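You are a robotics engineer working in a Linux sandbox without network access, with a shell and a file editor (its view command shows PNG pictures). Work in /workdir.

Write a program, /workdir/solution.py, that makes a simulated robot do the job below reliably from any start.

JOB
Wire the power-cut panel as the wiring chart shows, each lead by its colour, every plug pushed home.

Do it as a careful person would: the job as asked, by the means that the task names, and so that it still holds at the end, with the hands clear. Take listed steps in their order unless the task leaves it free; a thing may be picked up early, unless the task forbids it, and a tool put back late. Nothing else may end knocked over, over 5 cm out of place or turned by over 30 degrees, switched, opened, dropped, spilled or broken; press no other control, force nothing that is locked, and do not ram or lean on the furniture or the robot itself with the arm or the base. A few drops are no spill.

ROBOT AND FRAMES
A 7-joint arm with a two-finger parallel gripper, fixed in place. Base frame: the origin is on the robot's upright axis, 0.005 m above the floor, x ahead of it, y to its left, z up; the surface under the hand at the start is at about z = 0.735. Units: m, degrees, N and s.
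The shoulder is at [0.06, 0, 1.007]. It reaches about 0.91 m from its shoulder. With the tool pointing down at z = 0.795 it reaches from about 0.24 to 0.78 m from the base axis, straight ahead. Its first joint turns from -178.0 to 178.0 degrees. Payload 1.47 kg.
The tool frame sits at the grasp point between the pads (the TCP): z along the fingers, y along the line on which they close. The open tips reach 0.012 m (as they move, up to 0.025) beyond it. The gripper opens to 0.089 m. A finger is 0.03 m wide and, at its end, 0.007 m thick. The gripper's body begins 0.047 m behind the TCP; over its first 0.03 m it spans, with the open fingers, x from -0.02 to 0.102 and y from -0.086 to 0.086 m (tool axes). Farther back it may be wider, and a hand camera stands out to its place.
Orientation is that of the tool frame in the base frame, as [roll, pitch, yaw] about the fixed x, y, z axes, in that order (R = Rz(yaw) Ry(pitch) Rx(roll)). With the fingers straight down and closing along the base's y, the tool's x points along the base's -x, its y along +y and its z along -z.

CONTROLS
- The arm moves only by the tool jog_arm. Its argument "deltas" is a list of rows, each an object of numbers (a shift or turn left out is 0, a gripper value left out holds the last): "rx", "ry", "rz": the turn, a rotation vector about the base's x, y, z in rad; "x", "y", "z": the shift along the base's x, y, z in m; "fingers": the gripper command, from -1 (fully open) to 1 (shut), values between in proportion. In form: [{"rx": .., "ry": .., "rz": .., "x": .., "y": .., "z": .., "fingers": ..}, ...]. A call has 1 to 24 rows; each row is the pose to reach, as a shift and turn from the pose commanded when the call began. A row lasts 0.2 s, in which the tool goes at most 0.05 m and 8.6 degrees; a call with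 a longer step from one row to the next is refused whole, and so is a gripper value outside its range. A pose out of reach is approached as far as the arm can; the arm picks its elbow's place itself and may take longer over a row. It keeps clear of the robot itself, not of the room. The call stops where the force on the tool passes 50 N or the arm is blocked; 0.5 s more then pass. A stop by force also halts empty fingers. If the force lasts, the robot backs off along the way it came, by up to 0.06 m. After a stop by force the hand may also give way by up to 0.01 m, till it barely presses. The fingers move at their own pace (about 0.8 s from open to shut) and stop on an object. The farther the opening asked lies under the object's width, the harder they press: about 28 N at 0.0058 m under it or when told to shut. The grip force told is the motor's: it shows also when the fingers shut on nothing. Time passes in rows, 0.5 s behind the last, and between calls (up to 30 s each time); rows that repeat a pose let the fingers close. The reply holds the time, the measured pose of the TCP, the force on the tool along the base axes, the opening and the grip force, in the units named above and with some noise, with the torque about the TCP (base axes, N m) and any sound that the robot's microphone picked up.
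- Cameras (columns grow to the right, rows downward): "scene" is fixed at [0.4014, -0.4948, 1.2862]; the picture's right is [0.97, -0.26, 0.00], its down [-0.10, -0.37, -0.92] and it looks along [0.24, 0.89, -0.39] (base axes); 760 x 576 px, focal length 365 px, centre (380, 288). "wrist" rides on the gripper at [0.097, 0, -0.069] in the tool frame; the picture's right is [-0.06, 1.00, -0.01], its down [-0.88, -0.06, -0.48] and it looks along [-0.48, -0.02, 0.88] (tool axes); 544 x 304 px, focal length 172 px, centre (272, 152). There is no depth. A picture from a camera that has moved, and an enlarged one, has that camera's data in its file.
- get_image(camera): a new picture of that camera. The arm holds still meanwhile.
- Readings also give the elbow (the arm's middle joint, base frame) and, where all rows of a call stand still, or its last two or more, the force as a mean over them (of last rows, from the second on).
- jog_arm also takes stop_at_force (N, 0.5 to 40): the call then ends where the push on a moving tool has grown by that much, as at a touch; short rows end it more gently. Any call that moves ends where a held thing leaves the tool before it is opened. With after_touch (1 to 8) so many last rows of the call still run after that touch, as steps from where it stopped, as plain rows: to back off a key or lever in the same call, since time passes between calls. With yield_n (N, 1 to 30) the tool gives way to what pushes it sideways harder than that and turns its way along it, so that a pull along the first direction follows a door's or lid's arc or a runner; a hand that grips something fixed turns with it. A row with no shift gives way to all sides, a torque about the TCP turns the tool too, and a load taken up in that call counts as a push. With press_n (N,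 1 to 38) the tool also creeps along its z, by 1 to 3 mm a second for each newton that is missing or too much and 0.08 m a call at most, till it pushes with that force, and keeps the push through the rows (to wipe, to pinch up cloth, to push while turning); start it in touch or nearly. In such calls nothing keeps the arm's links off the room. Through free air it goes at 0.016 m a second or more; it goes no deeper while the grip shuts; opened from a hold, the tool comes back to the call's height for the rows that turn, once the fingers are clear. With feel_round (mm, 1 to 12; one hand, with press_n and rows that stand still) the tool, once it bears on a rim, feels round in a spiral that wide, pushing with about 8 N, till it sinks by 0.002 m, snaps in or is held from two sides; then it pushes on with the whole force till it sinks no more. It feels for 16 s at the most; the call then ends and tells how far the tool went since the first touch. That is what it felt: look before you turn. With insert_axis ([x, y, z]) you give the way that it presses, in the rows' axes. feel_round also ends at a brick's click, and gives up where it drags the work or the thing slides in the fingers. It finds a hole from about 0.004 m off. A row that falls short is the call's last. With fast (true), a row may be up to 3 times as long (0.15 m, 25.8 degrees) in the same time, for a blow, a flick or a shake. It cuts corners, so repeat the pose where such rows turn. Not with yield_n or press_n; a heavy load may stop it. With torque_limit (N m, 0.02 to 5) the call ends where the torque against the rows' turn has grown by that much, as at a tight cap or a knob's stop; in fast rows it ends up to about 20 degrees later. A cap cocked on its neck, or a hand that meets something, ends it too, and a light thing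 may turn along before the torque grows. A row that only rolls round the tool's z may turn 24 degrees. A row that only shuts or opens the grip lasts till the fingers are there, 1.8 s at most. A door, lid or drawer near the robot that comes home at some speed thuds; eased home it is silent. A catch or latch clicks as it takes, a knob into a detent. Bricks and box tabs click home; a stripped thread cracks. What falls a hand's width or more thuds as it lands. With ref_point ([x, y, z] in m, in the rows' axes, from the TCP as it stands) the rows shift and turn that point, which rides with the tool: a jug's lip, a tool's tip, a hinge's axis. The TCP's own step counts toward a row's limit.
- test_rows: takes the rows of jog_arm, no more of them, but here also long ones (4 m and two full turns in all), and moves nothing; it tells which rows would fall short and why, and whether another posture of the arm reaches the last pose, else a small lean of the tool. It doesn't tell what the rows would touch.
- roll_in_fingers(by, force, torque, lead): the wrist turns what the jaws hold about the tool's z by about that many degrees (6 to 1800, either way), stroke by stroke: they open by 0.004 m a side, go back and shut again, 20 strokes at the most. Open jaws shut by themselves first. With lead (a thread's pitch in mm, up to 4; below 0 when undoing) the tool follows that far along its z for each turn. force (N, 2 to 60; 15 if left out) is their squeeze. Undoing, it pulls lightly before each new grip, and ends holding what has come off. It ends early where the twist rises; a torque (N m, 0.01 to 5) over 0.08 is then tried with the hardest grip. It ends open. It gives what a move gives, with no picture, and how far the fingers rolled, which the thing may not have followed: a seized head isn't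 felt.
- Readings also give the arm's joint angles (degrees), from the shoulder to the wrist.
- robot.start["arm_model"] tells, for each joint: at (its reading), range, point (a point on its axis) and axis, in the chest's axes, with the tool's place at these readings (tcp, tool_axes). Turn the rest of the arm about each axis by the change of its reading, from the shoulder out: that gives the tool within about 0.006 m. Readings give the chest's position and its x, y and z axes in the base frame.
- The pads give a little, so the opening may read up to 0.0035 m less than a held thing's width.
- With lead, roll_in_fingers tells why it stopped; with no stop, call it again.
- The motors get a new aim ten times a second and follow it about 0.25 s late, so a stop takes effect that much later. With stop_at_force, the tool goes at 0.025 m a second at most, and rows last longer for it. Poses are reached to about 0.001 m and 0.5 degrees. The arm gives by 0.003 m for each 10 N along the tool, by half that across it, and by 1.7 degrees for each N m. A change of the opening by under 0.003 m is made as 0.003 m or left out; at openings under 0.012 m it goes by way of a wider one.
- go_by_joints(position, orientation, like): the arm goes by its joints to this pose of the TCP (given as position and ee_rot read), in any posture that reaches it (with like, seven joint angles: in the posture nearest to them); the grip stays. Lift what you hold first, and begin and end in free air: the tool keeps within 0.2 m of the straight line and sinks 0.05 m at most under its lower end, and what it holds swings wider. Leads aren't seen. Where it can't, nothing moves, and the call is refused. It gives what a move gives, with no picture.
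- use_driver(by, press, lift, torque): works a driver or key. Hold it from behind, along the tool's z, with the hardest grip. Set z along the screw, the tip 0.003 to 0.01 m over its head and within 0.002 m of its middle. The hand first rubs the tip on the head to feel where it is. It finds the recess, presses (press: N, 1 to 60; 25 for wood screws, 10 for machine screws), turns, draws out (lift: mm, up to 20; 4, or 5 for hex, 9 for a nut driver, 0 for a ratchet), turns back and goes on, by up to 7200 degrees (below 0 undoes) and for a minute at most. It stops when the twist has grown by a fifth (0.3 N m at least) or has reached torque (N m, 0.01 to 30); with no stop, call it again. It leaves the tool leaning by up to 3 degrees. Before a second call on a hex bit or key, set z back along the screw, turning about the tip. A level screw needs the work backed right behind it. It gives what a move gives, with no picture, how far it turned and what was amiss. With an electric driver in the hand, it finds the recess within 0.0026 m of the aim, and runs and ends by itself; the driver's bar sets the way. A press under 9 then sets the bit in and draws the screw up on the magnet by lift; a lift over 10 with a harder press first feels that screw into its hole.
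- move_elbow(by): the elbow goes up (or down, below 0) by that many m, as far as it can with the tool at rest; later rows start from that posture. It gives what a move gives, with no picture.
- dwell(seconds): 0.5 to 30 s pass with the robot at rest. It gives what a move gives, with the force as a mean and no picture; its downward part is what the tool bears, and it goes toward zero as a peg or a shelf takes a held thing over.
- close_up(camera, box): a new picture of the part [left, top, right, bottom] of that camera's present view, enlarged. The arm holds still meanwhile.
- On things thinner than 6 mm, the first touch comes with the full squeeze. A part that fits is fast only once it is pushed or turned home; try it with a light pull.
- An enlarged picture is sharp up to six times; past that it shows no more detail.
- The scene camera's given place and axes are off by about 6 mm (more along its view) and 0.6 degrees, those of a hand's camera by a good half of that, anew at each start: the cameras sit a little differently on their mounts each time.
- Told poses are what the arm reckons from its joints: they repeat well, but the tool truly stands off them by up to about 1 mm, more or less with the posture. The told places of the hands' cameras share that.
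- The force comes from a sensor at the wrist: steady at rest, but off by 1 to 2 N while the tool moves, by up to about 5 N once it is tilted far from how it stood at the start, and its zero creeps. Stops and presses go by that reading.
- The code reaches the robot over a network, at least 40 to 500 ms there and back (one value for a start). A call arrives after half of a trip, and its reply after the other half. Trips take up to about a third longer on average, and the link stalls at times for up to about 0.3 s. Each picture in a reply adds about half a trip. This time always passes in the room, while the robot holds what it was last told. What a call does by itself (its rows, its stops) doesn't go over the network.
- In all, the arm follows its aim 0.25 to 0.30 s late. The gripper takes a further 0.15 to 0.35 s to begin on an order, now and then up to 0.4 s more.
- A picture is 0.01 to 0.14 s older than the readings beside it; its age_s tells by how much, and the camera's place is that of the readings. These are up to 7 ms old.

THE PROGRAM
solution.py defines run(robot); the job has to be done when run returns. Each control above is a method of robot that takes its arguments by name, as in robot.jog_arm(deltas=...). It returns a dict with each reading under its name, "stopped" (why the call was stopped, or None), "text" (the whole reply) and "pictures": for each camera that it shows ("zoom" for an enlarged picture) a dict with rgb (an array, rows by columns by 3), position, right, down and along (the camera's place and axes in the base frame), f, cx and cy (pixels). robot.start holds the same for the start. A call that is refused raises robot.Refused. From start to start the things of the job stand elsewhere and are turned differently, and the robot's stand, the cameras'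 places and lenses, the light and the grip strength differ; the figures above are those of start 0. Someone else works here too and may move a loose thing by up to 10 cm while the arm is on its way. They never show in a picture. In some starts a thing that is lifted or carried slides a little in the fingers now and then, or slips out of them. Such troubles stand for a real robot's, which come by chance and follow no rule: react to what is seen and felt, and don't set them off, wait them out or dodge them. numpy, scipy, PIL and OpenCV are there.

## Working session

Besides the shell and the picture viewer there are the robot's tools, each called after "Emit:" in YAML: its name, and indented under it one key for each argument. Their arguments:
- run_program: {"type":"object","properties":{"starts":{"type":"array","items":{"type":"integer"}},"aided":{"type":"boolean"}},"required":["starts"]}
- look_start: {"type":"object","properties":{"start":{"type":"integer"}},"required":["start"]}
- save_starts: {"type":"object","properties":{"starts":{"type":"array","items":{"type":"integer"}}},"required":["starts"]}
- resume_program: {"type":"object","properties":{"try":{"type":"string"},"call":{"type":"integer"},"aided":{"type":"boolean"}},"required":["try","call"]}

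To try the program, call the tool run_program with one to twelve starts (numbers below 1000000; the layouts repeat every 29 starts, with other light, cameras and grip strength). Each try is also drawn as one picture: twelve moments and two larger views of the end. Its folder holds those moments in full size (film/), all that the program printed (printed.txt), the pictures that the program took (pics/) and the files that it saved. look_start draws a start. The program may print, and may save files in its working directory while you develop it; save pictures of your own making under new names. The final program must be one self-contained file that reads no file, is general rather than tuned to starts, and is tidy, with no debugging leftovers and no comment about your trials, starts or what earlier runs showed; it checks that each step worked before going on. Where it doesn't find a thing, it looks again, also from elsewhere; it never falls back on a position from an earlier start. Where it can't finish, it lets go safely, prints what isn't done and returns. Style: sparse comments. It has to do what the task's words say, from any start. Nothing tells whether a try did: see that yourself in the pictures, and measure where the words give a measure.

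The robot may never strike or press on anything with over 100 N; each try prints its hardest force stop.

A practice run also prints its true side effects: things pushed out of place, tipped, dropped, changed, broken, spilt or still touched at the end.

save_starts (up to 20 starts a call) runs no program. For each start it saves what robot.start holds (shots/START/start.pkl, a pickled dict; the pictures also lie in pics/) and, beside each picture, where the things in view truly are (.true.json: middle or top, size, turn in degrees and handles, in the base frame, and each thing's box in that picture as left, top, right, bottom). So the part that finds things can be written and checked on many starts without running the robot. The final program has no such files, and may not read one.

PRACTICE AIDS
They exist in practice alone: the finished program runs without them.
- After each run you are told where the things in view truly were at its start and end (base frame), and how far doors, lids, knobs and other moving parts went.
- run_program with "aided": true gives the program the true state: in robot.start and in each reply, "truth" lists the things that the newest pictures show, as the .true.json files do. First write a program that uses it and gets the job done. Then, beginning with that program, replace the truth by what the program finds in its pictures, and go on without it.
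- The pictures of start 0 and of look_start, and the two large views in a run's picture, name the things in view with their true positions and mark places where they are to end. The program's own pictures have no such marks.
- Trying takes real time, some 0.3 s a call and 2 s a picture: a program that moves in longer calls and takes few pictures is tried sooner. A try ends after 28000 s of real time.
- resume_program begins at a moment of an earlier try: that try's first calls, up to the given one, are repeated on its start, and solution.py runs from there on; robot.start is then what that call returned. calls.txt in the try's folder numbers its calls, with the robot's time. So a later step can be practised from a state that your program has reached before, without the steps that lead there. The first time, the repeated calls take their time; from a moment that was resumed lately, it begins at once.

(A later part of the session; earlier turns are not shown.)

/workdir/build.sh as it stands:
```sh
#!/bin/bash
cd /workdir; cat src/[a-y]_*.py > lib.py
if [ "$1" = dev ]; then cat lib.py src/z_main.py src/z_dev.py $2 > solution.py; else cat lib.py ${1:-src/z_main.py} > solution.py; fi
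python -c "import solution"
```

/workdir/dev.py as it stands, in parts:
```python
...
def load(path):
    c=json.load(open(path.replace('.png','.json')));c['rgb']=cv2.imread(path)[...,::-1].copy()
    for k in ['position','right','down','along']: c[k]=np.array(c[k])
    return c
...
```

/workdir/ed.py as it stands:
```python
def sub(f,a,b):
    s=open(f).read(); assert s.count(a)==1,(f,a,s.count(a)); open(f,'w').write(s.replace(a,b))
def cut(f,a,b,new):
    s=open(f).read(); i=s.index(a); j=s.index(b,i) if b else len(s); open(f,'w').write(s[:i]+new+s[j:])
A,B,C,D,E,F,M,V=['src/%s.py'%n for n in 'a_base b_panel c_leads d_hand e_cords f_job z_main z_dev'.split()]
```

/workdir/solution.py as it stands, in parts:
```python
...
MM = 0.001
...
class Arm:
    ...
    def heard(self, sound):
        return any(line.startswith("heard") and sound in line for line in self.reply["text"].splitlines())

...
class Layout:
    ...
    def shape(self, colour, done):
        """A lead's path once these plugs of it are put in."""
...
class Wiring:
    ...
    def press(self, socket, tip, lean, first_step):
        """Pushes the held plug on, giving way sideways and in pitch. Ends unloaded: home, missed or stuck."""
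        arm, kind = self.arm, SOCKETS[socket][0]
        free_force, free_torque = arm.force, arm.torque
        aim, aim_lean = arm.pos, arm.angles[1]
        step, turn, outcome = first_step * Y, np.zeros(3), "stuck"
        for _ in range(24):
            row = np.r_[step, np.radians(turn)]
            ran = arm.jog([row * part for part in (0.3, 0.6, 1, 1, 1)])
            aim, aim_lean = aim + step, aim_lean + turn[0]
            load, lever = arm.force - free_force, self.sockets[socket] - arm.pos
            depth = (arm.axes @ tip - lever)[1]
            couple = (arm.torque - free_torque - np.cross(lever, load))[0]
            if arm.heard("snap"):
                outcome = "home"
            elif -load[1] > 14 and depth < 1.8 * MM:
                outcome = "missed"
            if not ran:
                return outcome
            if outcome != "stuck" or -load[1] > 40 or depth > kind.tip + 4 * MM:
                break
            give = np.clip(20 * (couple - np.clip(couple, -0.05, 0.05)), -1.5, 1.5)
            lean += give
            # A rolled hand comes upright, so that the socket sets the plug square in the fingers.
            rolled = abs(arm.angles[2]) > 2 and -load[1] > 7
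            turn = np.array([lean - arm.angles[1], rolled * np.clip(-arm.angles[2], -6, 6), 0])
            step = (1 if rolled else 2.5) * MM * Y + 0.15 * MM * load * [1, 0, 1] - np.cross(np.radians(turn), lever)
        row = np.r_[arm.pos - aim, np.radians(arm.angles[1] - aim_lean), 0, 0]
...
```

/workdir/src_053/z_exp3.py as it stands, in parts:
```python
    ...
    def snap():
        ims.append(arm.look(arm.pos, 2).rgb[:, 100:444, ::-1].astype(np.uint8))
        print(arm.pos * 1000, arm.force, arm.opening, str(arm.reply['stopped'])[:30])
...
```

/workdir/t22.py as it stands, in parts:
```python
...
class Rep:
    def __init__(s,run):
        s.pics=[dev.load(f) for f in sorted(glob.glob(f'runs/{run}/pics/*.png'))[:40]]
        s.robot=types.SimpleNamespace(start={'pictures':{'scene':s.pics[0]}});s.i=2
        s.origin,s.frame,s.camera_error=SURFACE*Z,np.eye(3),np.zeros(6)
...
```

Emit:
run_program:
  starts: [314,315,316,317,318,319,330,331,332,333,336,341]

```text
start 314: the program ran to its end; ended at 978 s after 476 calls; force stops 0; side effects: none; picture: runs/055_start314/film.png
truly, at the start (base frame, m): red lead middle [0.489, 0.349, 0.739]; red plug middle [0.327, 0.561, 0.743], turned 38.0 degrees; red plug middle [0.652, 0.138, 0.743], turned -142.0 degrees; black lead middle [0.465, 0.291, 0.74]; black plug middle [0.369, 0.418, 0.743], turned 46.0 degrees; black plug middle [0.53, 0.144, 0.743], turned -152.0 degrees; yellow lead middle [0.344, 0.372, 0.74]; yellow plug middle [0.23, 0.474, 0.743], turned 48.0 degrees; yellow plug middle [0.46, 0.27, 0.743], turned -132.0 degrees; blue lead middle [0.501, 0.138, 0.739]; blue plug middle [0.282, 0.37, 0.743], turned 43.0 degrees; blue plug middle [0.72, -0.093, 0.743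], turned -137.0 degrees; white lead middle [0.691, -0.005, 0.74]; white plug middle [0.598, 0.095, 0.742], turned 39.0 degrees; white plug middle [0.785, -0.103, 0.743], turned -145.0 degrees; green lead middle [0.725, 0.045, 0.744]
truly, at the end (base frame, m): red lead middle [0.37, 0.349, 0.749]; red plug middle [0.349, 0.554, 0.771], turned -51.0 degrees; red plug middle [0.559, 0.294, 0.771], turned -51.0 degrees; black lead middle [0.483, 0.251, 0.758]; black plug middle [0.511, 0.352, 0.771], turned -52.0 degrees; black plug middle [0.584, 0.26, 0.771], turned -52.0 degrees; yellow lead middle [0.344, 0.43, 0.759]; yellow plug middle [0.382, 0.517, 0.771], turned -51.0 degrees; yellow plug middle [0.433, 0.454, 0.771], turned -51.0 degrees; blue lead middle [0.526, 0.138, 0.749]; blue plug middle [0.486, 0.387, 0.771], turned -51.0 degrees; blue plug middle [0.756, 0.05, 0.771], turned -52.0 degrees; white lead middle [0.626, 0.097, 0.763]; white plug middle [0.639, 0.193, 0.771], turned -51.0 degrees; white plug middle [0.719, 0.092, 0.771], turned -51.0 degrees; green lead middle [0.707, 0.023, 0.748]
All leads are wired as the chart shows, and every plug is home.

start 315: the program ran to its end; ended at 774 s after 411 calls; force stops 0; side effects: none; picture: runs/055_start315/film.png
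truly, at the start (base frame, m): red lead middle [0.348, 0.292, 0.739]; red plug middle [0.143, 0.433, 0.742], turned 42.0 degrees; red plug middle [0.58, 0.208, 0.742], turned -91.0 degrees; black lead middle [0.38, 0.408, 0.74]; black plug middle [0.233, 0.435, 0.742], turned 87.0 degrees; black plug middle [0.48, 0.3, 0.742], turned -167.0 degrees; yellow lead middle [0.316, 0.471, 0.739]; yellow plug middle [0.185, 0.507, 0.742], turned 76.0 degrees; yellow plug middle [0.399, 0.359, 0.742], turned -164.0 degrees; blue lead middle [0.53, 0.198, 0.738]; blue plug middle [0.264, 0.338, 0.743], turned 75.0 degrees; blue plug middle [0.802, 0.072, 0.742], turned -123.0 degrees; white lead middle [0.728, 0.145, 0.739]; white plug middle [0.595, 0.172, 0.741], turned 84.0 degrees; white plug middle [0.861, 0.124, 0.742], turned -87.0 degrees; green lead middle [0.708, 0.206, 0.74]
truly, at the end (base frame, m): red lead middle [0.288, 0.39, 0.749]; red plug middle [0.48, 0.393, 0.77], turned -34.0 degrees; black lead middle [0.427, 0.328, 0.756]; black plug middle [0.417, 0.434, 0.769], turned -34.0 degrees; black plug middle [0.516, 0.369, 0.77], turned -34.0 degrees; yellow lead middle [0.244, 0.455, 0.754]; yellow plug middle [0.244, 0.551, 0.77], turned -34.0 degrees; yellow plug middle [0.312, 0.507, 0.77], turned -33.0 degrees; blue lead middle [0.506, 0.233, 0.746]; blue plug middle [0.383, 0.46, 0.77], turned -33.0 degrees; blue plug middle [0.743, 0.221, 0.77], turned -34.0 degrees; white lead middle [0.603, 0.228, 0.761]; white plug middle [0.588, 0.321, 0.77], turned -34.0 degrees; white plug middle [0.695, 0.25, 0.77], turned -34.0 degrees; green lead middle [0.71, 0.17, 0.746]; green plug middle [0.624, 0.298, 0.77], turned -34.0 degrees
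All leads are wired as the chart shows, and every plug is home.

start 316: the program ran to its end; ended at 946 s after 479 calls; force stops 0; side effects: none; picture: runs/055_start316/film.png
truly, at the start (base frame, m): red lead middle [0.33, 0.268, 0.744]; red plug middle [0.095, 0.381, 0.748], turned 69.0 degrees; red plug middle [0.54, 0.108, 0.748], turned -124.0 degrees; black lead middle [0.298, 0.394, 0.745]; black plug middle [0.418, 0.309, 0.748], turned -134.0 degrees; yellow lead middle [0.245, 0.354, 0.745]; yellow plug middle [0.109, 0.42, 0.748], turned 47.0 degrees; yellow plug middle [0.386, 0.295, 0.748], turned -118.0 degrees; blue lead middle [0.518, 0.126, 0.744]; blue plug middle [0.26, 0.274, 0.748], turned 94.0 degrees; blue plug middle [0.759, -0.046, 0.748], turned -156.0 degrees; white lead middle [0.659, 0.088, 0.745]; white plug middle [0.585, 0.195, 0.747], turned 18.0 degrees; white plug middle [0.772, 0.018, 0.748], turned -119.0 degrees; green lead middle [0.671, 0.146, 0.746]; green plug middle [0.511, 0.26, 0.748], turned 64.0 degrees
truly, at the end (base frame, m): red lead middle [0.239, 0.357, 0.754]; red plug middle [0.435, 0.35, 0.776], turned -37.0 degrees; black lead middle [0.385, 0.288, 0.76]; black plug middle [0.375, 0.395, 0.776], turned -38.0 degrees; black plug middle [0.469, 0.323, 0.776], turned -37.0 degrees; yellow lead middle [0.197, 0.429, 0.762]; yellow plug middle [0.274, 0.474, 0.776], turned -37.0 degrees; blue lead middle [0.436, 0.194, 0.753]; blue plug middle [0.342, 0.423, 0.776], turned -36.0 degrees; blue plug middle [0.685, 0.161, 0.775], turned -38.0 degrees; white lead middle [0.544, 0.178, 0.77]; white plug middle [0.537, 0.271, 0.776], turned -37.0 degrees; white plug middle [0.639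, 0.192, 0.776], turned -38.0 degrees; green lead middle [0.658, 0.116, 0.752]; green plug middle [0.571, 0.244, 0.776], turned -37.0 degrees; rooibos sampler middle [0.896, -0.037, 0.75], turned 87.0 degrees
All leads are wired as the chart shows, and every plug is home.

start 317: the program ran to its end; ended at 880 s after 480 calls; force stops 0; side effects: none; picture: runs/055_start317/film.png
truly, at the start (base frame, m): red lead middle [0.387, 0.196, 0.744]; red plug middle [0.343, 0.444, 0.747], turned 9.0 degrees; red plug middle [0.525, -0.018, 0.747], turned -148.0 degrees; black lead middle [0.416, 0.325, 0.744]; black plug middle [0.379, 0.478, 0.747], turned 2.0 degrees; black plug middle [0.504, 0.193, 0.747], turned -140.0 degrees; yellow lead middle [0.416, 0.392, 0.744]; yellow plug middle [0.319, 0.504, 0.748], turned 55.0 degrees; yellow plug middle [0.506, 0.269, 0.747], turned -144.0 degrees; blue lead middle [0.441, 0.179, 0.743]; blue plug middle [0.274, 0.45, 0.747], turned 32.0 degrees; blue plug middle [0.608, -0.092, 0.747], turned -148.0 degrees; white lead middle [0.659, -0.08, 0.744]; white plug middle [0.596, 0.011, 0.746], turned 67.0 degrees; white plug middle [0.614, -0.194, 0.747], turned 138.0 degrees; green lead middle [0.669, 0.021, 0.745]
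truly, at the end (base frame, m): red lead middle [0.362, 0.347, 0.756]; red plug middle [0.364, 0.555, 0.775], turned -59.0 degrees; red plug middle [0.531, 0.265, 0.776], turned -60.0 degrees; black lead middle [0.45, 0.239, 0.76]; black plug middle [0.495, 0.331, 0.775], turned -60.0 degrees; black plug middle [0.553, 0.228, 0.775], turned -60.0 degrees; yellow lead middle [0.337, 0.441, 0.763]; yellow plug middle [0.391, 0.513, 0.775], turned -60.0 degrees; yellow plug middle [0.431, 0.443, 0.775], turned -61.0 degrees; blue lead middle [0.474, 0.135, 0.753]; blue plug middle [0.475, 0.369, 0.775], turned -60.0 degrees; blue plug middle [0.69, -0.005, 0.775], turned -61.0 degrees; white lead middle [0.57, 0.061, 0.768]; white plug middle [0.596, 0.154, 0.775], turned -60.0 degrees; white plug middle [0.661, 0.042, 0.775], turned -60.0 degrees; green lead middle [0.633, -0.026, 0.751]
All leads are wired as the chart shows, and every plug is home.

start 318: the program ran to its end; ended at 892 s after 474 calls; force stops 0; side effects: none; picture: runs/055_start318/film.png
truly, at the start (base frame, m): red lead middle [0.401, 0.27, 0.737]; red plug middle [0.216, 0.461, 0.741], turned 48.0 degrees; red plug middle [0.549, 0.051, 0.741], turned -158.0 degrees; black lead middle [0.397, 0.317, 0.737]; black plug middle [0.305, 0.444, 0.741], turned 21.0 degrees; black plug middle [0.528, 0.228, 0.741], turned -124.0 degrees; yellow lead middle [0.351, 0.472, 0.737]; yellow plug middle [0.252, 0.59, 0.741], turned 40.0 degrees; yellow plug middle [0.451, 0.356, 0.741], turned -140.0 degrees; blue lead middle [0.465, 0.09, 0.737]; blue plug middle [0.272, 0.344, 0.741], turned 37.0 degrees; blue plug middle [0.658, -0.163, 0.741], turned -143.0 degrees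; white lead middle [0.658, -0.036, 0.739]; white plug middle [0.565, 0.057, 0.74], turned 29.0 degrees; white plug middle [0.778, -0.094, 0.742], turned -120.0 degrees; green lead middle [0.663, -0.006, 0.74]
truly, at the end (base frame, m): red lead middle [0.315, 0.367, 0.747]; red plug middle [0.501, 0.307, 0.769], turned -53.0 degrees; black lead middle [0.428, 0.266, 0.752]; black plug middle [0.456, 0.367, 0.768], turned -53.0 degrees; black plug middle [0.527, 0.273, 0.769], turned -53.0 degrees; yellow lead middle [0.292, 0.447, 0.761]; yellow plug middle [0.331, 0.535, 0.769], turned -53.0 degrees; yellow plug middle [0.38, 0.47, 0.769], turned -53.0 degrees; blue lead middle [0.466, 0.15, 0.747]; blue plug middle [0.432, 0.402, 0.769], turned -52.0 degrees; blue plug middle [0.693, 0.058, 0.769], turned -53.0 degrees; white lead middle [0.567, 0.111, 0.753]; white plug middle [0.579, 0.205, 0.768], turned -54.0 degrees; white plug middle [0.658, 0.102, 0.769], turned -52.0 degrees; green lead middle [0.646, 0.024, 0.748]; green plug middle [0.606, 0.17, 0.77], turned -52.0 degrees
All leads are wired as the chart shows, and every plug is home.

start 319: the program ran to its end; ended at 887 s after 480 calls; force stops 0; side effects: none; picture: runs/055_start319/film.png
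truly, at the start (base frame, m): red lead middle [0.22, 0.38, 0.737]; red plug middle [0.02, 0.503, 0.741], turned 79.0 degrees; red plug middle [0.413, 0.236, 0.741], turned -96.0 degrees; black lead middle [0.228, 0.505, 0.738]; black plug middle [0.376, 0.454, 0.741], turned -101.0 degrees; yellow lead middle [0.149, 0.528, 0.738]; yellow plug middle [0.011, 0.586, 0.741], turned 75.0 degrees; yellow plug middle [0.272, 0.442, 0.741], turned -113.0 degrees; blue lead middle [0.44, 0.307, 0.738]; blue plug middle [0.156, 0.449, 0.742], turned 63.0 degrees; blue plug middle [0.682, 0.119, 0.741], turned -157.0 degrees; white lead middle [0.527, 0.295, 0.739]; white plug middle [0.416, 0.345, 0.74], turned 39.0 degrees; white plug middle [0.655, 0.258, 0.742], turned -107.0 degrees; green lead middle [0.617, 0.277, 0.739]; green plug middle [0.479, 0.41, 0.741], turned 42.0 degrees
truly, at the end (base frame, m): red lead middle [0.166, 0.468, 0.748]; red plug middle [0.362, 0.478, 0.769], turned -32.0 degrees; black lead middle [0.306, 0.413, 0.754]; black plug middle [0.298, 0.518, 0.769], turned -32.0 degrees; black plug middle [0.398, 0.455, 0.769], turned -32.0 degrees; yellow lead middle [0.111, 0.537, 0.757]; yellow plug middle [0.121, 0.63, 0.769], turned -32.0 degrees; yellow plug middle [0.19, 0.587, 0.769], turned -32.0 degrees; blue lead middle [0.386, 0.317, 0.745]; blue plug middle [0.262, 0.542, 0.769], turned -32.0 degrees; blue plug middle [0.628, 0.312, 0.769], turned -32.0 degrees; white lead middle [0.495, 0.318, 0.761]; white plug middle [0.471, 0.409, 0.769], turned -32.0 degrees; white plug middle [0.58, 0.341, 0.769], turned -32.0 degrees; green lead middle [0.601, 0.265, 0.745]; green plug middle [0.507, 0.387, 0.769], turned -32.0 degrees
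All leads are wired as the chart shows, and every plug is home.

start 330: the program ran to its end; ended at 794 s after 434 calls; force stops 0; side effects: none; picture: runs/055_start330/film.png
truly, at the start (base frame, m): red lead middle [0.285, 0.333, 0.75]; red plug middle [0.054, 0.432, 0.753], turned 31.0 degrees; red plug middle [0.509, 0.202, 0.753], turned -121.0 degrees; black lead middle [0.296, 0.43, 0.75]; black plug middle [0.172, 0.532, 0.753], turned 58.0 degrees; black plug middle [0.416, 0.324, 0.753], turned -119.0 degrees; yellow lead middle [0.154, 0.433, 0.75]; yellow plug middle [0.056, 0.538, 0.754], turned 35.0 degrees; yellow plug middle [0.274, 0.417, 0.754], turned -71.0 degrees; blue lead middle [0.486, 0.195, 0.75]; blue plug middle [0.209, 0.351, 0.754], turned 63.0 degrees; blue plug middle [0.763, 0.037, 0.754], turned -120.0 degrees; white lead middle [0.633, 0.127, 0.752]; white plug middle [0.561, 0.234, 0.752], turned 22.0 degrees; white plug middle [0.748, 0.097, 0.754], turned -77.0 degrees; green lead middle [0.662, 0.229, 0.751]
truly, at the end (base frame, m): red lead middle [0.212, 0.392, 0.76]; red plug middle [0.12, 0.58, 0.781], turned -30.0 degrees; red plug middle [0.405, 0.406, 0.781], turned -31.0 degrees; black lead middle [0.347, 0.343, 0.765]; black plug middle [0.341, 0.445, 0.782], turned -31.0 degrees; black plug middle [0.442, 0.384, 0.781], turned -30.0 degrees; yellow lead middle [0.169, 0.459, 0.77]; yellow plug middle [0.163, 0.556, 0.781], turned -32.0 degrees; yellow plug middle [0.233, 0.514, 0.781], turned -31.0 degrees; blue lead middle [0.423, 0.251, 0.759]; blue plug middle [0.305, 0.469, 0.781], turned -30.0 degrees; blue plug middle [0.675, 0.246, 0.781], turned -32.0 degrees; white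 lead middle [0.537, 0.245, 0.774]; white plug middle [0.516, 0.34, 0.781], turned -29.0 degrees; white plug middle [0.626, 0.274, 0.782], turned -31.0 degrees; green lead middle [0.62, 0.263, 0.775]
All leads are wired as the chart shows, and every plug is home.

start 331: the program ran to its end; ended at 1237 s after 576 calls; force stops 0; side effects: none; picture: runs/055_start331/film.png
truly, at the start (base frame, m): red lead middle [0.569, 0.078, 0.746]; red plug middle [0.371, 0.249, 0.75], turned 47.0 degrees; red plug middle [0.759, -0.107, 0.75], turned -134.0 degrees; black lead middle [0.463, 0.24, 0.746]; black plug middle [0.367, 0.367, 0.75], turned 30.0 degrees; black plug middle [0.591, 0.146, 0.75], turned -117.0 degrees; yellow lead middle [0.45, 0.227, 0.75]; yellow plug middle [0.35, 0.322, 0.751], turned 45.0 degrees; yellow plug middle [0.527, 0.099, 0.75], turned -153.0 degrees; blue lead middle [0.469, 0.028, 0.746]; blue plug middle [0.305, 0.293, 0.75], turned 17.0 degrees; blue plug middle [0.655, -0.195, 0.75], turned -85.0 degrees; white lead middle [0.716, -0.167, 0.747]; white plug middle [0.633, -0.079, 0.749], turned 32.0 degrees; white plug middle [0.739, -0.284, 0.75], turned 157.0 degrees; green lead middle [0.726, -0.094, 0.749]
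truly, at the end (base frame, m): red lead middle [0.396, 0.232, 0.756]; red plug middle [0.38, 0.44, 0.777], turned -54.0 degrees; red plug middle [0.577, 0.171, 0.777], turned -54.0 degrees; black lead middle [0.501, 0.132, 0.761]; black plug middle [0.532, 0.231, 0.778], turned -54.0 degrees; black plug middle [0.603, 0.136, 0.777], turned -54.0 degrees; yellow lead middle [0.376, 0.313, 0.763]; yellow plug middle [0.411, 0.401, 0.778], turned -54.0 degrees; yellow plug middle [0.458, 0.335, 0.777], turned -52.0 degrees; blue lead middle [0.529, 0.027, 0.755]; blue plug middle [0.509, 0.267, 0.778], turned -54.0 degrees; blue plug middle [0.764, -0.081, 0.778], turned -54.0 degrees; white lead middle [0.643, -0.029, 0.766]; white plug middle [0.654, 0.067, 0.777], turned -54.0 degrees; white plug middle [0.73, -0.037, 0.777], turned -53.0 degrees; green lead middle [0.712, -0.116, 0.754]
All leads are wired as the chart shows, and every plug is home.

start 332: the program ran to its end; ended at 1169 s after 561 calls; force stops 0; side effects: none; picture: runs/055_start332/film.png
truly, at the start (base frame, m): red lead middle [0.483, 0.188, 0.751]; red plug middle [0.273, 0.326, 0.754], turned 78.0 degrees; red plug middle [0.585, -0.035, 0.754], turned -174.0 degrees; black lead middle [0.494, 0.244, 0.751]; black plug middle [0.435, 0.389, 0.754], turned 14.0 degrees; black plug middle [0.601, 0.131, 0.754], turned -131.0 degrees; yellow lead middle [0.396, 0.29, 0.753]; yellow plug middle [0.316, 0.419, 0.755], turned 38.0 degrees; yellow plug middle [0.46, 0.151, 0.755], turned -148.0 degrees; blue lead middle [0.575, -0.042, 0.751]; blue plug middle [0.386, 0.2, 0.755], turned 26.0 degrees; blue plug middle [0.735, -0.274, 0.755], turned 167.0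 degrees; white lead middle [0.747, -0.162, 0.757]; white plug middle [0.657, -0.061, 0.757], turned 42.0 degrees; white plug middle [0.814, -0.259, 0.754], turned -83.0 degrees; green lead middle [0.727, -0.119, 0.752]
truly, at the end (base frame, m): red lead middle [0.406, 0.238, 0.759]; red plug middle [0.403, 0.44, 0.782], turned -55.0 degrees; red plug middle [0.59, 0.164, 0.782], turned -56.0 degrees; black lead middle [0.512, 0.129, 0.765]; black plug middle [0.548, 0.226, 0.782], turned -56.0 degrees; black plug middle [0.613, 0.127, 0.782], turned -56.0 degrees; yellow lead middle [0.387, 0.316, 0.774]; yellow plug middle [0.432, 0.4, 0.782], turned -56.0 degrees; yellow plug middle [0.478, 0.333, 0.783], turned -56.0 degrees; blue lead middle [0.544, 0.009, 0.76]; blue plug middle [0.526, 0.262, 0.782], turned -56.0 degrees; blue plug middle [0.767, -0.096, 0.782], turned -56.0 degrees; white lead middle [0.652, -0.038, 0.768]; white plug middle [0.661, 0.056, 0.782], turned -56.0 degrees; white plug middle [0.734, -0.05, 0.783], turned -56.0 degrees; green lead middle [0.721, -0.129, 0.759]
All leads are wired as the chart shows, and every plug is home.

start 333: the program ran to its end; ended at 1065 s after 481 calls; force stops 0; side effects: none; picture: runs/055_start333/film.png
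truly, at the start (base frame, m): red lead middle [0.331, 0.275, 0.75]; red plug middle [0.196, 0.498, 0.754], turned 43.0 degrees; red plug middle [0.47, 0.061, 0.754], turned -122.0 degrees; black lead middle [0.329, 0.416, 0.751]; black plug middle [0.256, 0.556, 0.754], turned 23.0 degrees; black plug middle [0.423, 0.293, 0.754], turned -159.0 degrees; yellow lead middle [0.304, 0.379, 0.751]; yellow plug middle [0.221, 0.508, 0.754], turned 33.0 degrees; yellow plug middle [0.386, 0.249, 0.754], turned -147.0 degrees; blue lead middle [0.292, 0.266, 0.75]; blue plug middle [0.098, 0.48, 0.754], turned 59.0 degrees; blue plug middle [0.441, 0.019, 0.754], turned -117.0 degrees; white lead middle [0.549, 0.06, 0.752]; white plug middle [0.45, 0.152, 0.753], turned 40.0 degrees; white plug middle [0.665, -0.012, 0.754], turned -119.0 degrees; green lead middle [0.608, 0.002, 0.752]
truly, at the end (base frame, m): red lead middle [0.263, 0.361, 0.76]; red plug middle [0.448, 0.297, 0.782], turned -54.0 degrees; black lead middle [0.375, 0.257, 0.766]; black plug middle [0.404, 0.357, 0.782], turned -54.0 degrees; black plug middle [0.475, 0.263, 0.782], turned -54.0 degrees; yellow lead middle [0.248, 0.442, 0.784]; yellow plug middle [0.282, 0.527, 0.782], turned -54.0 degrees; yellow plug middle [0.331, 0.462, 0.782], turned -53.0 degrees; blue lead middle [0.403, 0.15, 0.76]; blue plug middle [0.381, 0.394, 0.782], turned -53.0 degrees; blue plug middle [0.637, 0.046, 0.782], turned -54.0 degrees; white lead middle [0.509, 0.098, 0.775]; white plug middle [0.526, 0.193, 0.782], turned -54.0 degrees; white plug middle [0.602, 0.089, 0.782], turned -54.0 degrees; green lead middle [0.599, 0.01, 0.758]; green plug middle [0.551, 0.158, 0.782], turned -54.0 degrees
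All leads are wired as the chart shows, and every plug is home.

start 336: the program ran to its end; ended at 1005 s after 459 calls; force stops 0; side effects: none; picture: runs/055_start336/film.png
truly, at the start (base frame, m): red lead middle [0.438, 0.083, 0.737]; red plug middle [0.295, 0.306, 0.741], turned 39.0 degrees; red plug middle [0.588, -0.134, 0.741], turned -141.0 degrees; black lead middle [0.469, 0.231, 0.738]; black plug middle [0.404, 0.374, 0.741], turned 14.0 degrees; black plug middle [0.558, 0.101, 0.741], turned -137.0 degrees; yellow lead middle [0.427, 0.242, 0.738]; yellow plug middle [0.369, 0.381, 0.741], turned 7.0 degrees; yellow plug middle [0.502, 0.109, 0.741], turned -147.0 degrees; blue lead middle [0.559, -0.077, 0.738]; blue plug middle [0.354, 0.165, 0.741], turned 39.0 degrees; blue plug middle [0.754, -0.328, 0.741], turned -142.0 degrees; white lead middle [0.62, -0.07, 0.74]; white plug middle [0.531, 0.032, 0.74], turned 47.0 degrees; white plug middle [0.709, -0.172, 0.741], turned -127.0 degrees; green lead middle [0.701, -0.183, 0.739]
truly, at the end (base frame, m): red lead middle [0.392, 0.195, 0.748]; red plug middle [0.398, 0.398, 0.769], turned -57.0 degrees; red plug middle [0.577, 0.116, 0.769], turned -58.0 degrees; black lead middle [0.501, 0.078, 0.752]; black plug middle [0.536, 0.179, 0.769], turned -58.0 degrees; black plug middle [0.599, 0.079, 0.769], turned -57.0 degrees; yellow lead middle [0.38, 0.273, 0.758]; yellow plug middle [0.427, 0.357, 0.769], turned -58.0 degrees; yellow plug middle [0.47, 0.288, 0.769], turned -57.0 degrees; blue lead middle [0.527, -0.035, 0.745]; blue plug middle [0.515, 0.216, 0.769], turned -58.0 degrees; blue plug middle [0.745, -0.149, 0.768], turned -58.0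 degrees; white lead middle [0.621, -0.087, 0.762]; white plug middle [0.645, 0.006, 0.769], turned -58.0 degrees; white plug middle [0.713, -0.103, 0.769], turned -58.0 degrees; green lead middle [0.702, -0.181, 0.745]
All leads are wired as the chart shows, and every plug is home.

start 341: the program ran to its end; ended at 1151 s after 591 calls; force stops 0; side effects: none; picture: runs/055_start341/film.png
truly, at the start (base frame, m): red lead middle [0.482, 0.175, 0.747]; red plug middle [0.355, 0.41, 0.751], turned 26.0 degrees; red plug middle [0.614, -0.057, 0.75], turned -150.0 degrees; black lead middle [0.344, 0.403, 0.747]; black plug middle [0.248, 0.533, 0.75], turned 37.0 degrees; black plug middle [0.441, 0.274, 0.75], turned -146.0 degrees; yellow lead middle [0.283, 0.363, 0.747]; yellow plug middle [0.212, 0.497, 0.751], turned 37.0 degrees; yellow plug middle [0.383, 0.253, 0.751], turned -121.0 degrees; blue lead middle [0.353, 0.188, 0.747]; blue plug middle [0.187, 0.435, 0.751], turned 20.0 degrees; blue plug middle [0.554, -0.011, 0.751], turned -165.0 degrees; white lead middle [0.565, 0.049, 0.75]; white plug middle [0.455, 0.125, 0.75], turned 65.0 degrees; white plug middle [0.657, -0.052, 0.75], turned -142.0 degrees; green lead middle [0.62, 0.04, 0.748]
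truly, at the end (base frame, m): red lead middle [0.277, 0.355, 0.756]; red plug middle [0.247, 0.565, 0.778], turned -50.0 degrees; red plug middle [0.459, 0.307, 0.778], turned -50.0 degrees; black lead middle [0.384, 0.267, 0.764]; black plug middle [0.412, 0.365, 0.778], turned -44.0 degrees; black plug middle [0.487, 0.274, 0.778], turned -50.0 degrees; yellow lead middle [0.276, 0.425, 0.768]; yellow plug middle [0.281, 0.527, 0.778], turned -48.0 degrees; yellow plug middle [0.333, 0.465, 0.778], turned -48.0 degrees; blue lead middle [0.428, 0.15, 0.756]; blue plug middle [0.386, 0.399, 0.778], turned -50.0 degrees; blue plug middle [0.66, 0.066, 0.778], turned -52.0 degrees; white lead middle [0.53, 0.113, 0.769]; white plug middle [0.542, 0.208, 0.778], turned -51.0 degrees; white plug middle [0.624, 0.108, 0.778], turned -51.0 degrees; green lead middle [0.611, 0.034, 0.754]
All leads are wired as the chart shows, and every plug is home.
```

```bash
cd /workdir && md5sum solution.py runs/055_start*/solution.py | awk '{print $1}' | uniq -c; python - <<'EOF'
import glob,cv2,numpy as np
ims=[]
for d in sorted(glob.glob('runs/055_start*')):
    fs=sorted(glob.glob(d+'/pics/*.png'))[-11:]
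    row=[]
    for f in fs:
        im=cv2.imread(f); h,w=im.shape[:2]
        row.append(cv2.resize(im[:, w//2-h//2+20:w//2+h//2-20],(125,144),interpolation=cv2.INTER_AREA))
    row=np.hstack(row); cv2.putText(row,d[-3:],(2,140),0,0.5,(0,255,255),1); ims.append(row)
cv2.imwrite('pics/end_c.png',np.vstack(ims[:6])); cv2.imwrite('pics/end_d.png',np.vstack(ims[6:]))
a=sorted(glob.glob('runs/055_start333/pics/*.png'))[-11:]; b=sorted(glob.glob('runs/055_start341/pics/*.png'))[-11:]
r=[cv2.resize(cv2.imread(f),(640,358),interpolation=cv2.INTER_AREA) for f in (a[5],a[6],b[4],b[5])]
cv2.imwrite('pics/end_e.png',np.vstack([np.hstack(r[:2]),np.hstack(r[2:])]))
EOF
```

```text
     13 5b19725436b4698fc3a7d52a3869368f
```

View /workdir/pics/end_c.png

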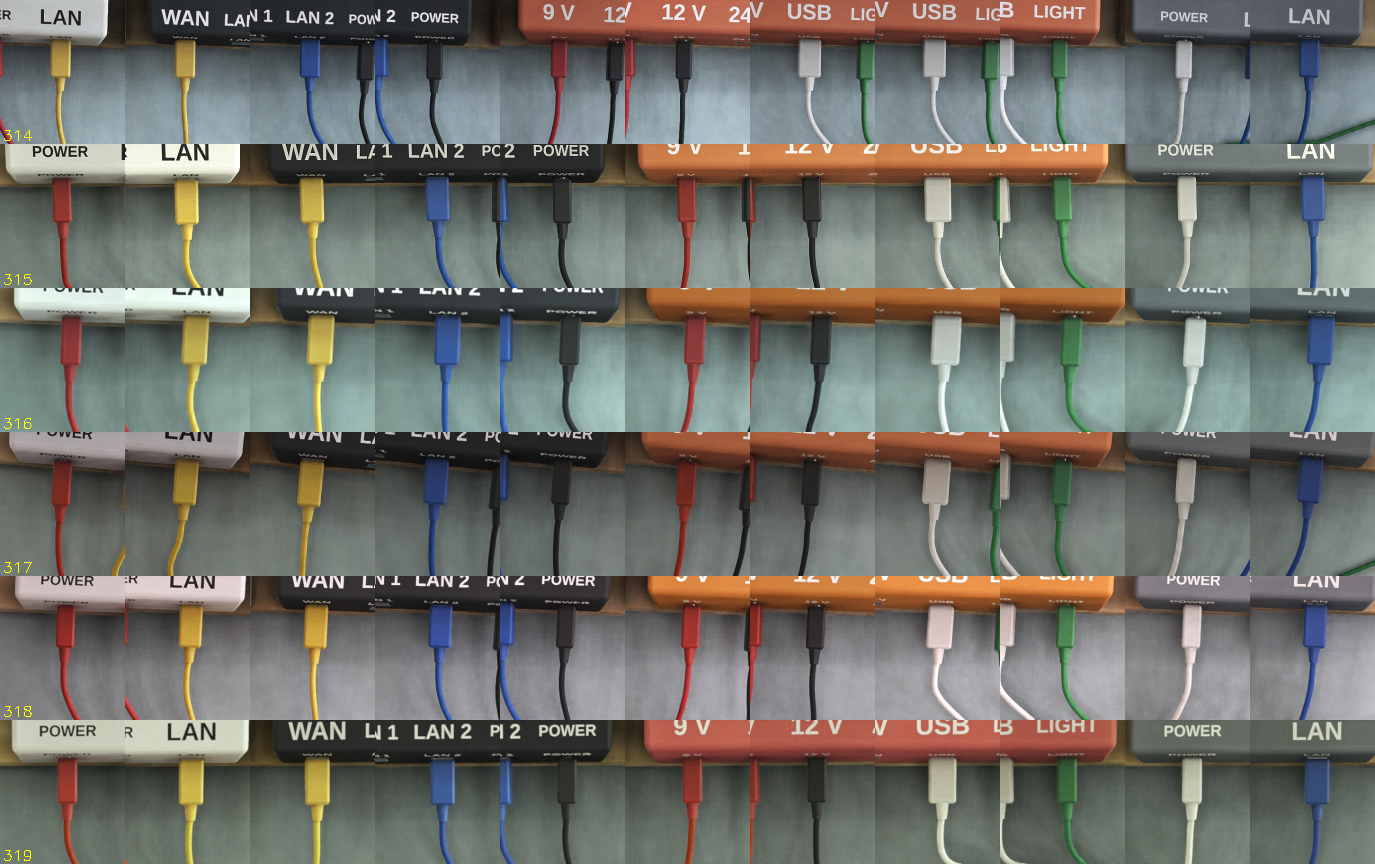

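View /workdir/pics/end_d.png

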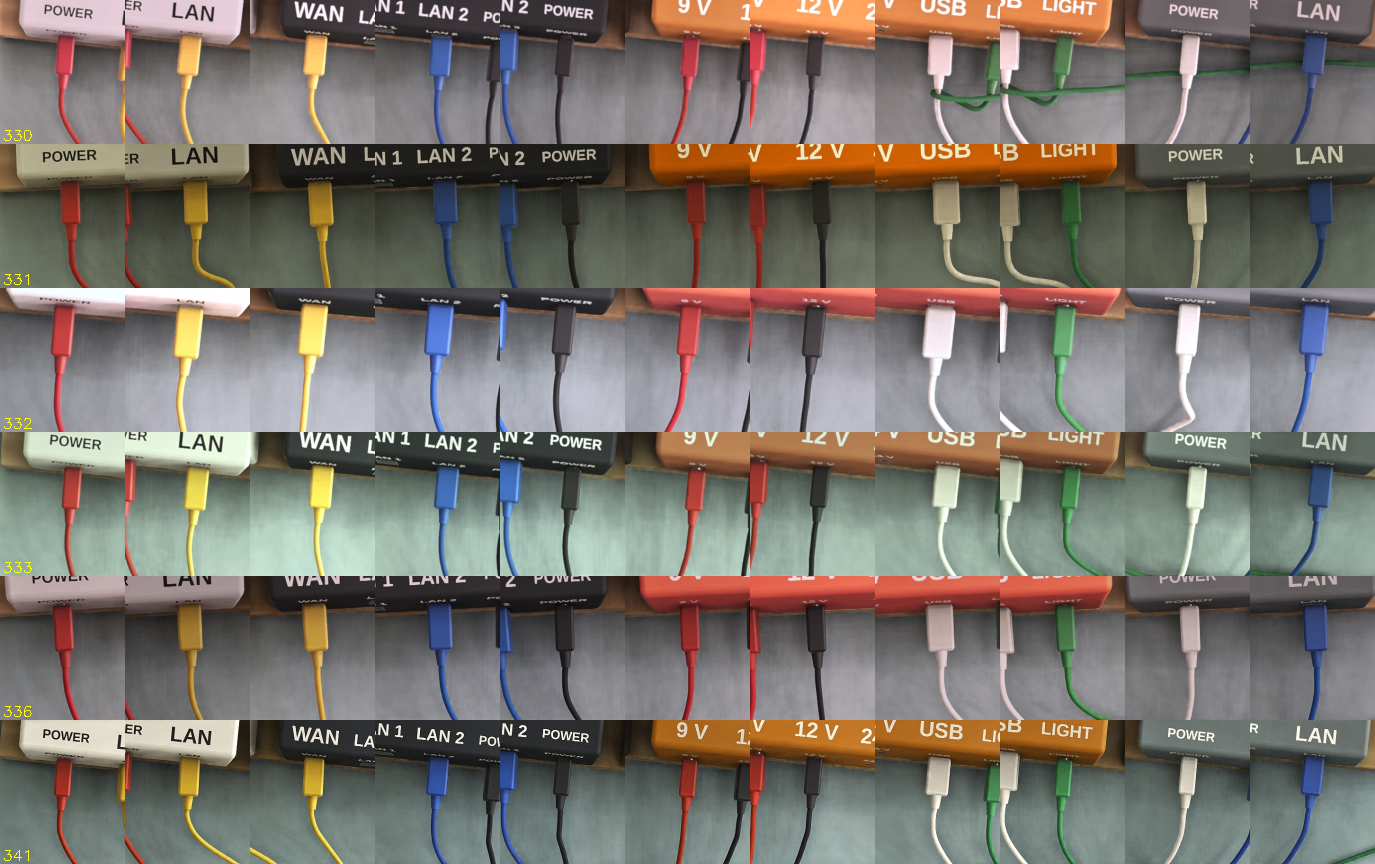

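View /workdir/pics/end_e.png

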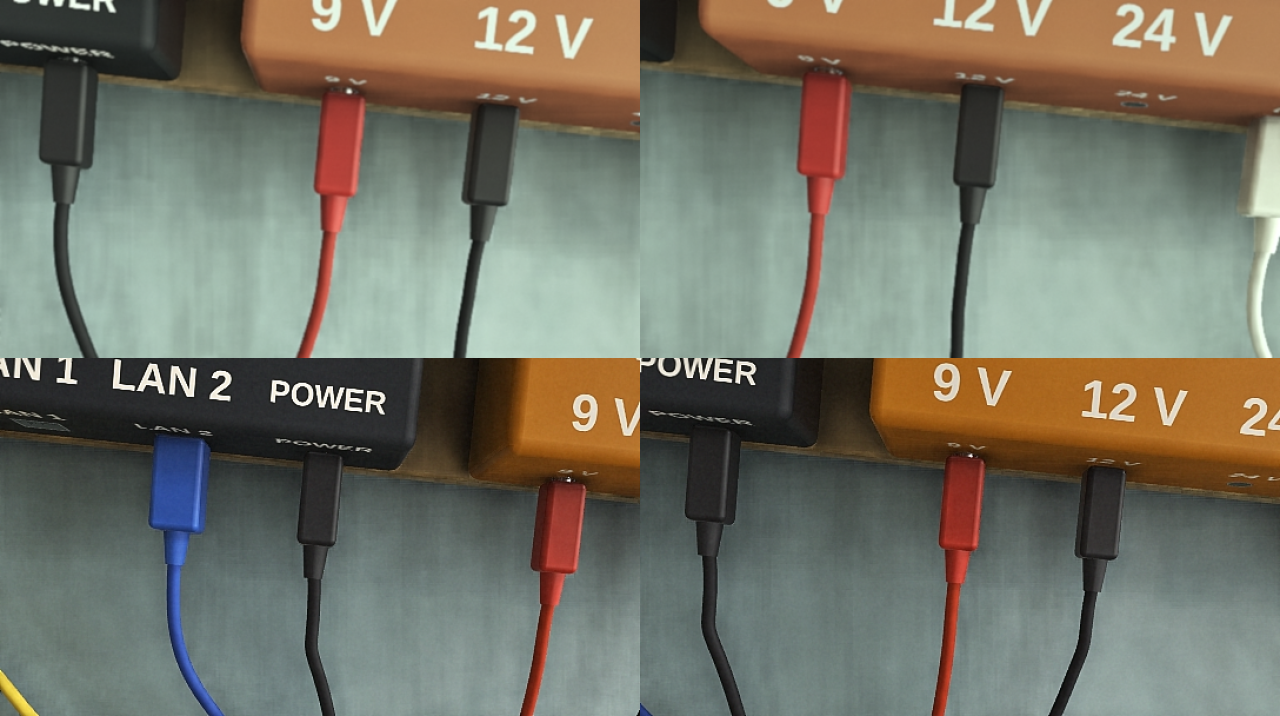

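```bash
cd /workdir && cat > t50.py <<'EOF'
import glob,re,sys,numpy as np
rows=[]
for f in sorted(sum([glob.glob('runs/%s_*/log.txt'%b) for b in sys.argv[1:]],[])):
    cur=None;snap={};ins={};pushes=[]
    for l in open(f):
        if l.startswith('wire'): cur=l.split()[1]
        m=re.match(r'\s+push \[(.*?)\] \[(.*?)\] (\w+)',l)
        if m: pushes.append((float(m[1].split()[1]),-float(m[2].split()[1]),m[3]=='True'))
        if l.startswith('  press'):
            if 'home' in l:
                i=[p[2] for p in pushes].index(True); snap[cur]=(pushes[i][0],pushes[i][1],pushes[-1][0],max(p[1] for p in pushes),len(pushes)-i-2)
            pushes=[]
        if l.startswith('  inspect') and 'None' not in l: ins[l.split()[1]]=float(l.split()[2])
    for s in snap:
        if s in ins:
            tip=13 if s[:3] in('yel','blu') else 9 if s=='whiL' else 10
            rows.append((tip,snap[s][0]-tip,snap[s][1],snap[s][2]-tip,snap[s][3],ins[s],snap[s][4]))
r=np.array(rows)
np.set_printoptions(precision=1,suppress=True)
for t in (10,13,9):
    q=r[r[:,0]==t]; pc=lambda v: np.percentile(v,[0,10,50,90,100])
    print(t,len(q),'snap depth',pc(q[:,1]),'end depth',pc(q[:,3]),'peak N',pc(q[:,4]),'gap',pc(q[:,5]),'corr %.2f'%np.corrcoef(np.clip(q[:,3],-2,1),q[:,5])[0,1],'extra',pc(q[:,6]))
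EOF
python t50.py 050 053
```

```text
10 144 snap depth [-2.9 -1.3  0.   1.   2. ] end depth [-2.9 -1.3  0.   1.   2.1] peak N [ 7.2  9.3 14.1 20.3 37.2] gap [-1.2 -1.  -0.5 -0.   1. ] corr -0.47 extra [0. 0. 0. 0. 0.]
13 96 snap depth [-5.  -1.3 -0.1  0.6  1.2] end depth [-4.7 -0.9  0.   0.6  1.3] peak N [ 8.9 10.2 13.6 18.7 22.3] gap [-1.  -1.  -1.  -0.3  0.5] corr -0.54 extra [0. 0. 0. 0. 0.]
9 24 snap depth [-1.4 -0.9  0.   0.8  1.2] end depth [-1.3 -0.7  0.   0.8  1.3] peak N [10.1 10.6 17.1 27.4 35.2] gap [-1.  -0.9 -0.5 -0.   0.2] corr -0.22 extra [0. 0. 0. 0. 0.]
```

```bash
cd /workdir && cp solution.py solution_055.py && cat > p.py <<'EOF'
from ed import *
sub(F, """        step, turn, outcome = first_step * Y, np.zeros(3), "stuck"
        for _ in range(24):
""", """        step, turn, outcome = first_step * Y, np.zeros(3), "stuck"
        hardest, enough = 0, 40
        for _ in range(24):
""")
sub(F, """            if arm.heard("snap"):
                outcome = "home"
            elif -load[1] > 14 and depth < 1.8 * MM:
                outcome = "missed"
""", """            hardest = max(hardest, -load[1])
            if arm.heard("snap"):
                # The catch takes a little before the plug meets its stop.
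                outcome, enough = "home", min(hardest + 6, 35)
            elif outcome == "stuck" and -load[1] > 14 and depth < 1.8 * MM:
                outcome = "missed"
""")
sub(F, """if outcome != "stuck" or -load[1] > 40 or depth""", """if outcome == "missed" or -load[1] > enough or depth""")
EOF
python p.py && ./build.sh dev
```

```text
(no output)
```

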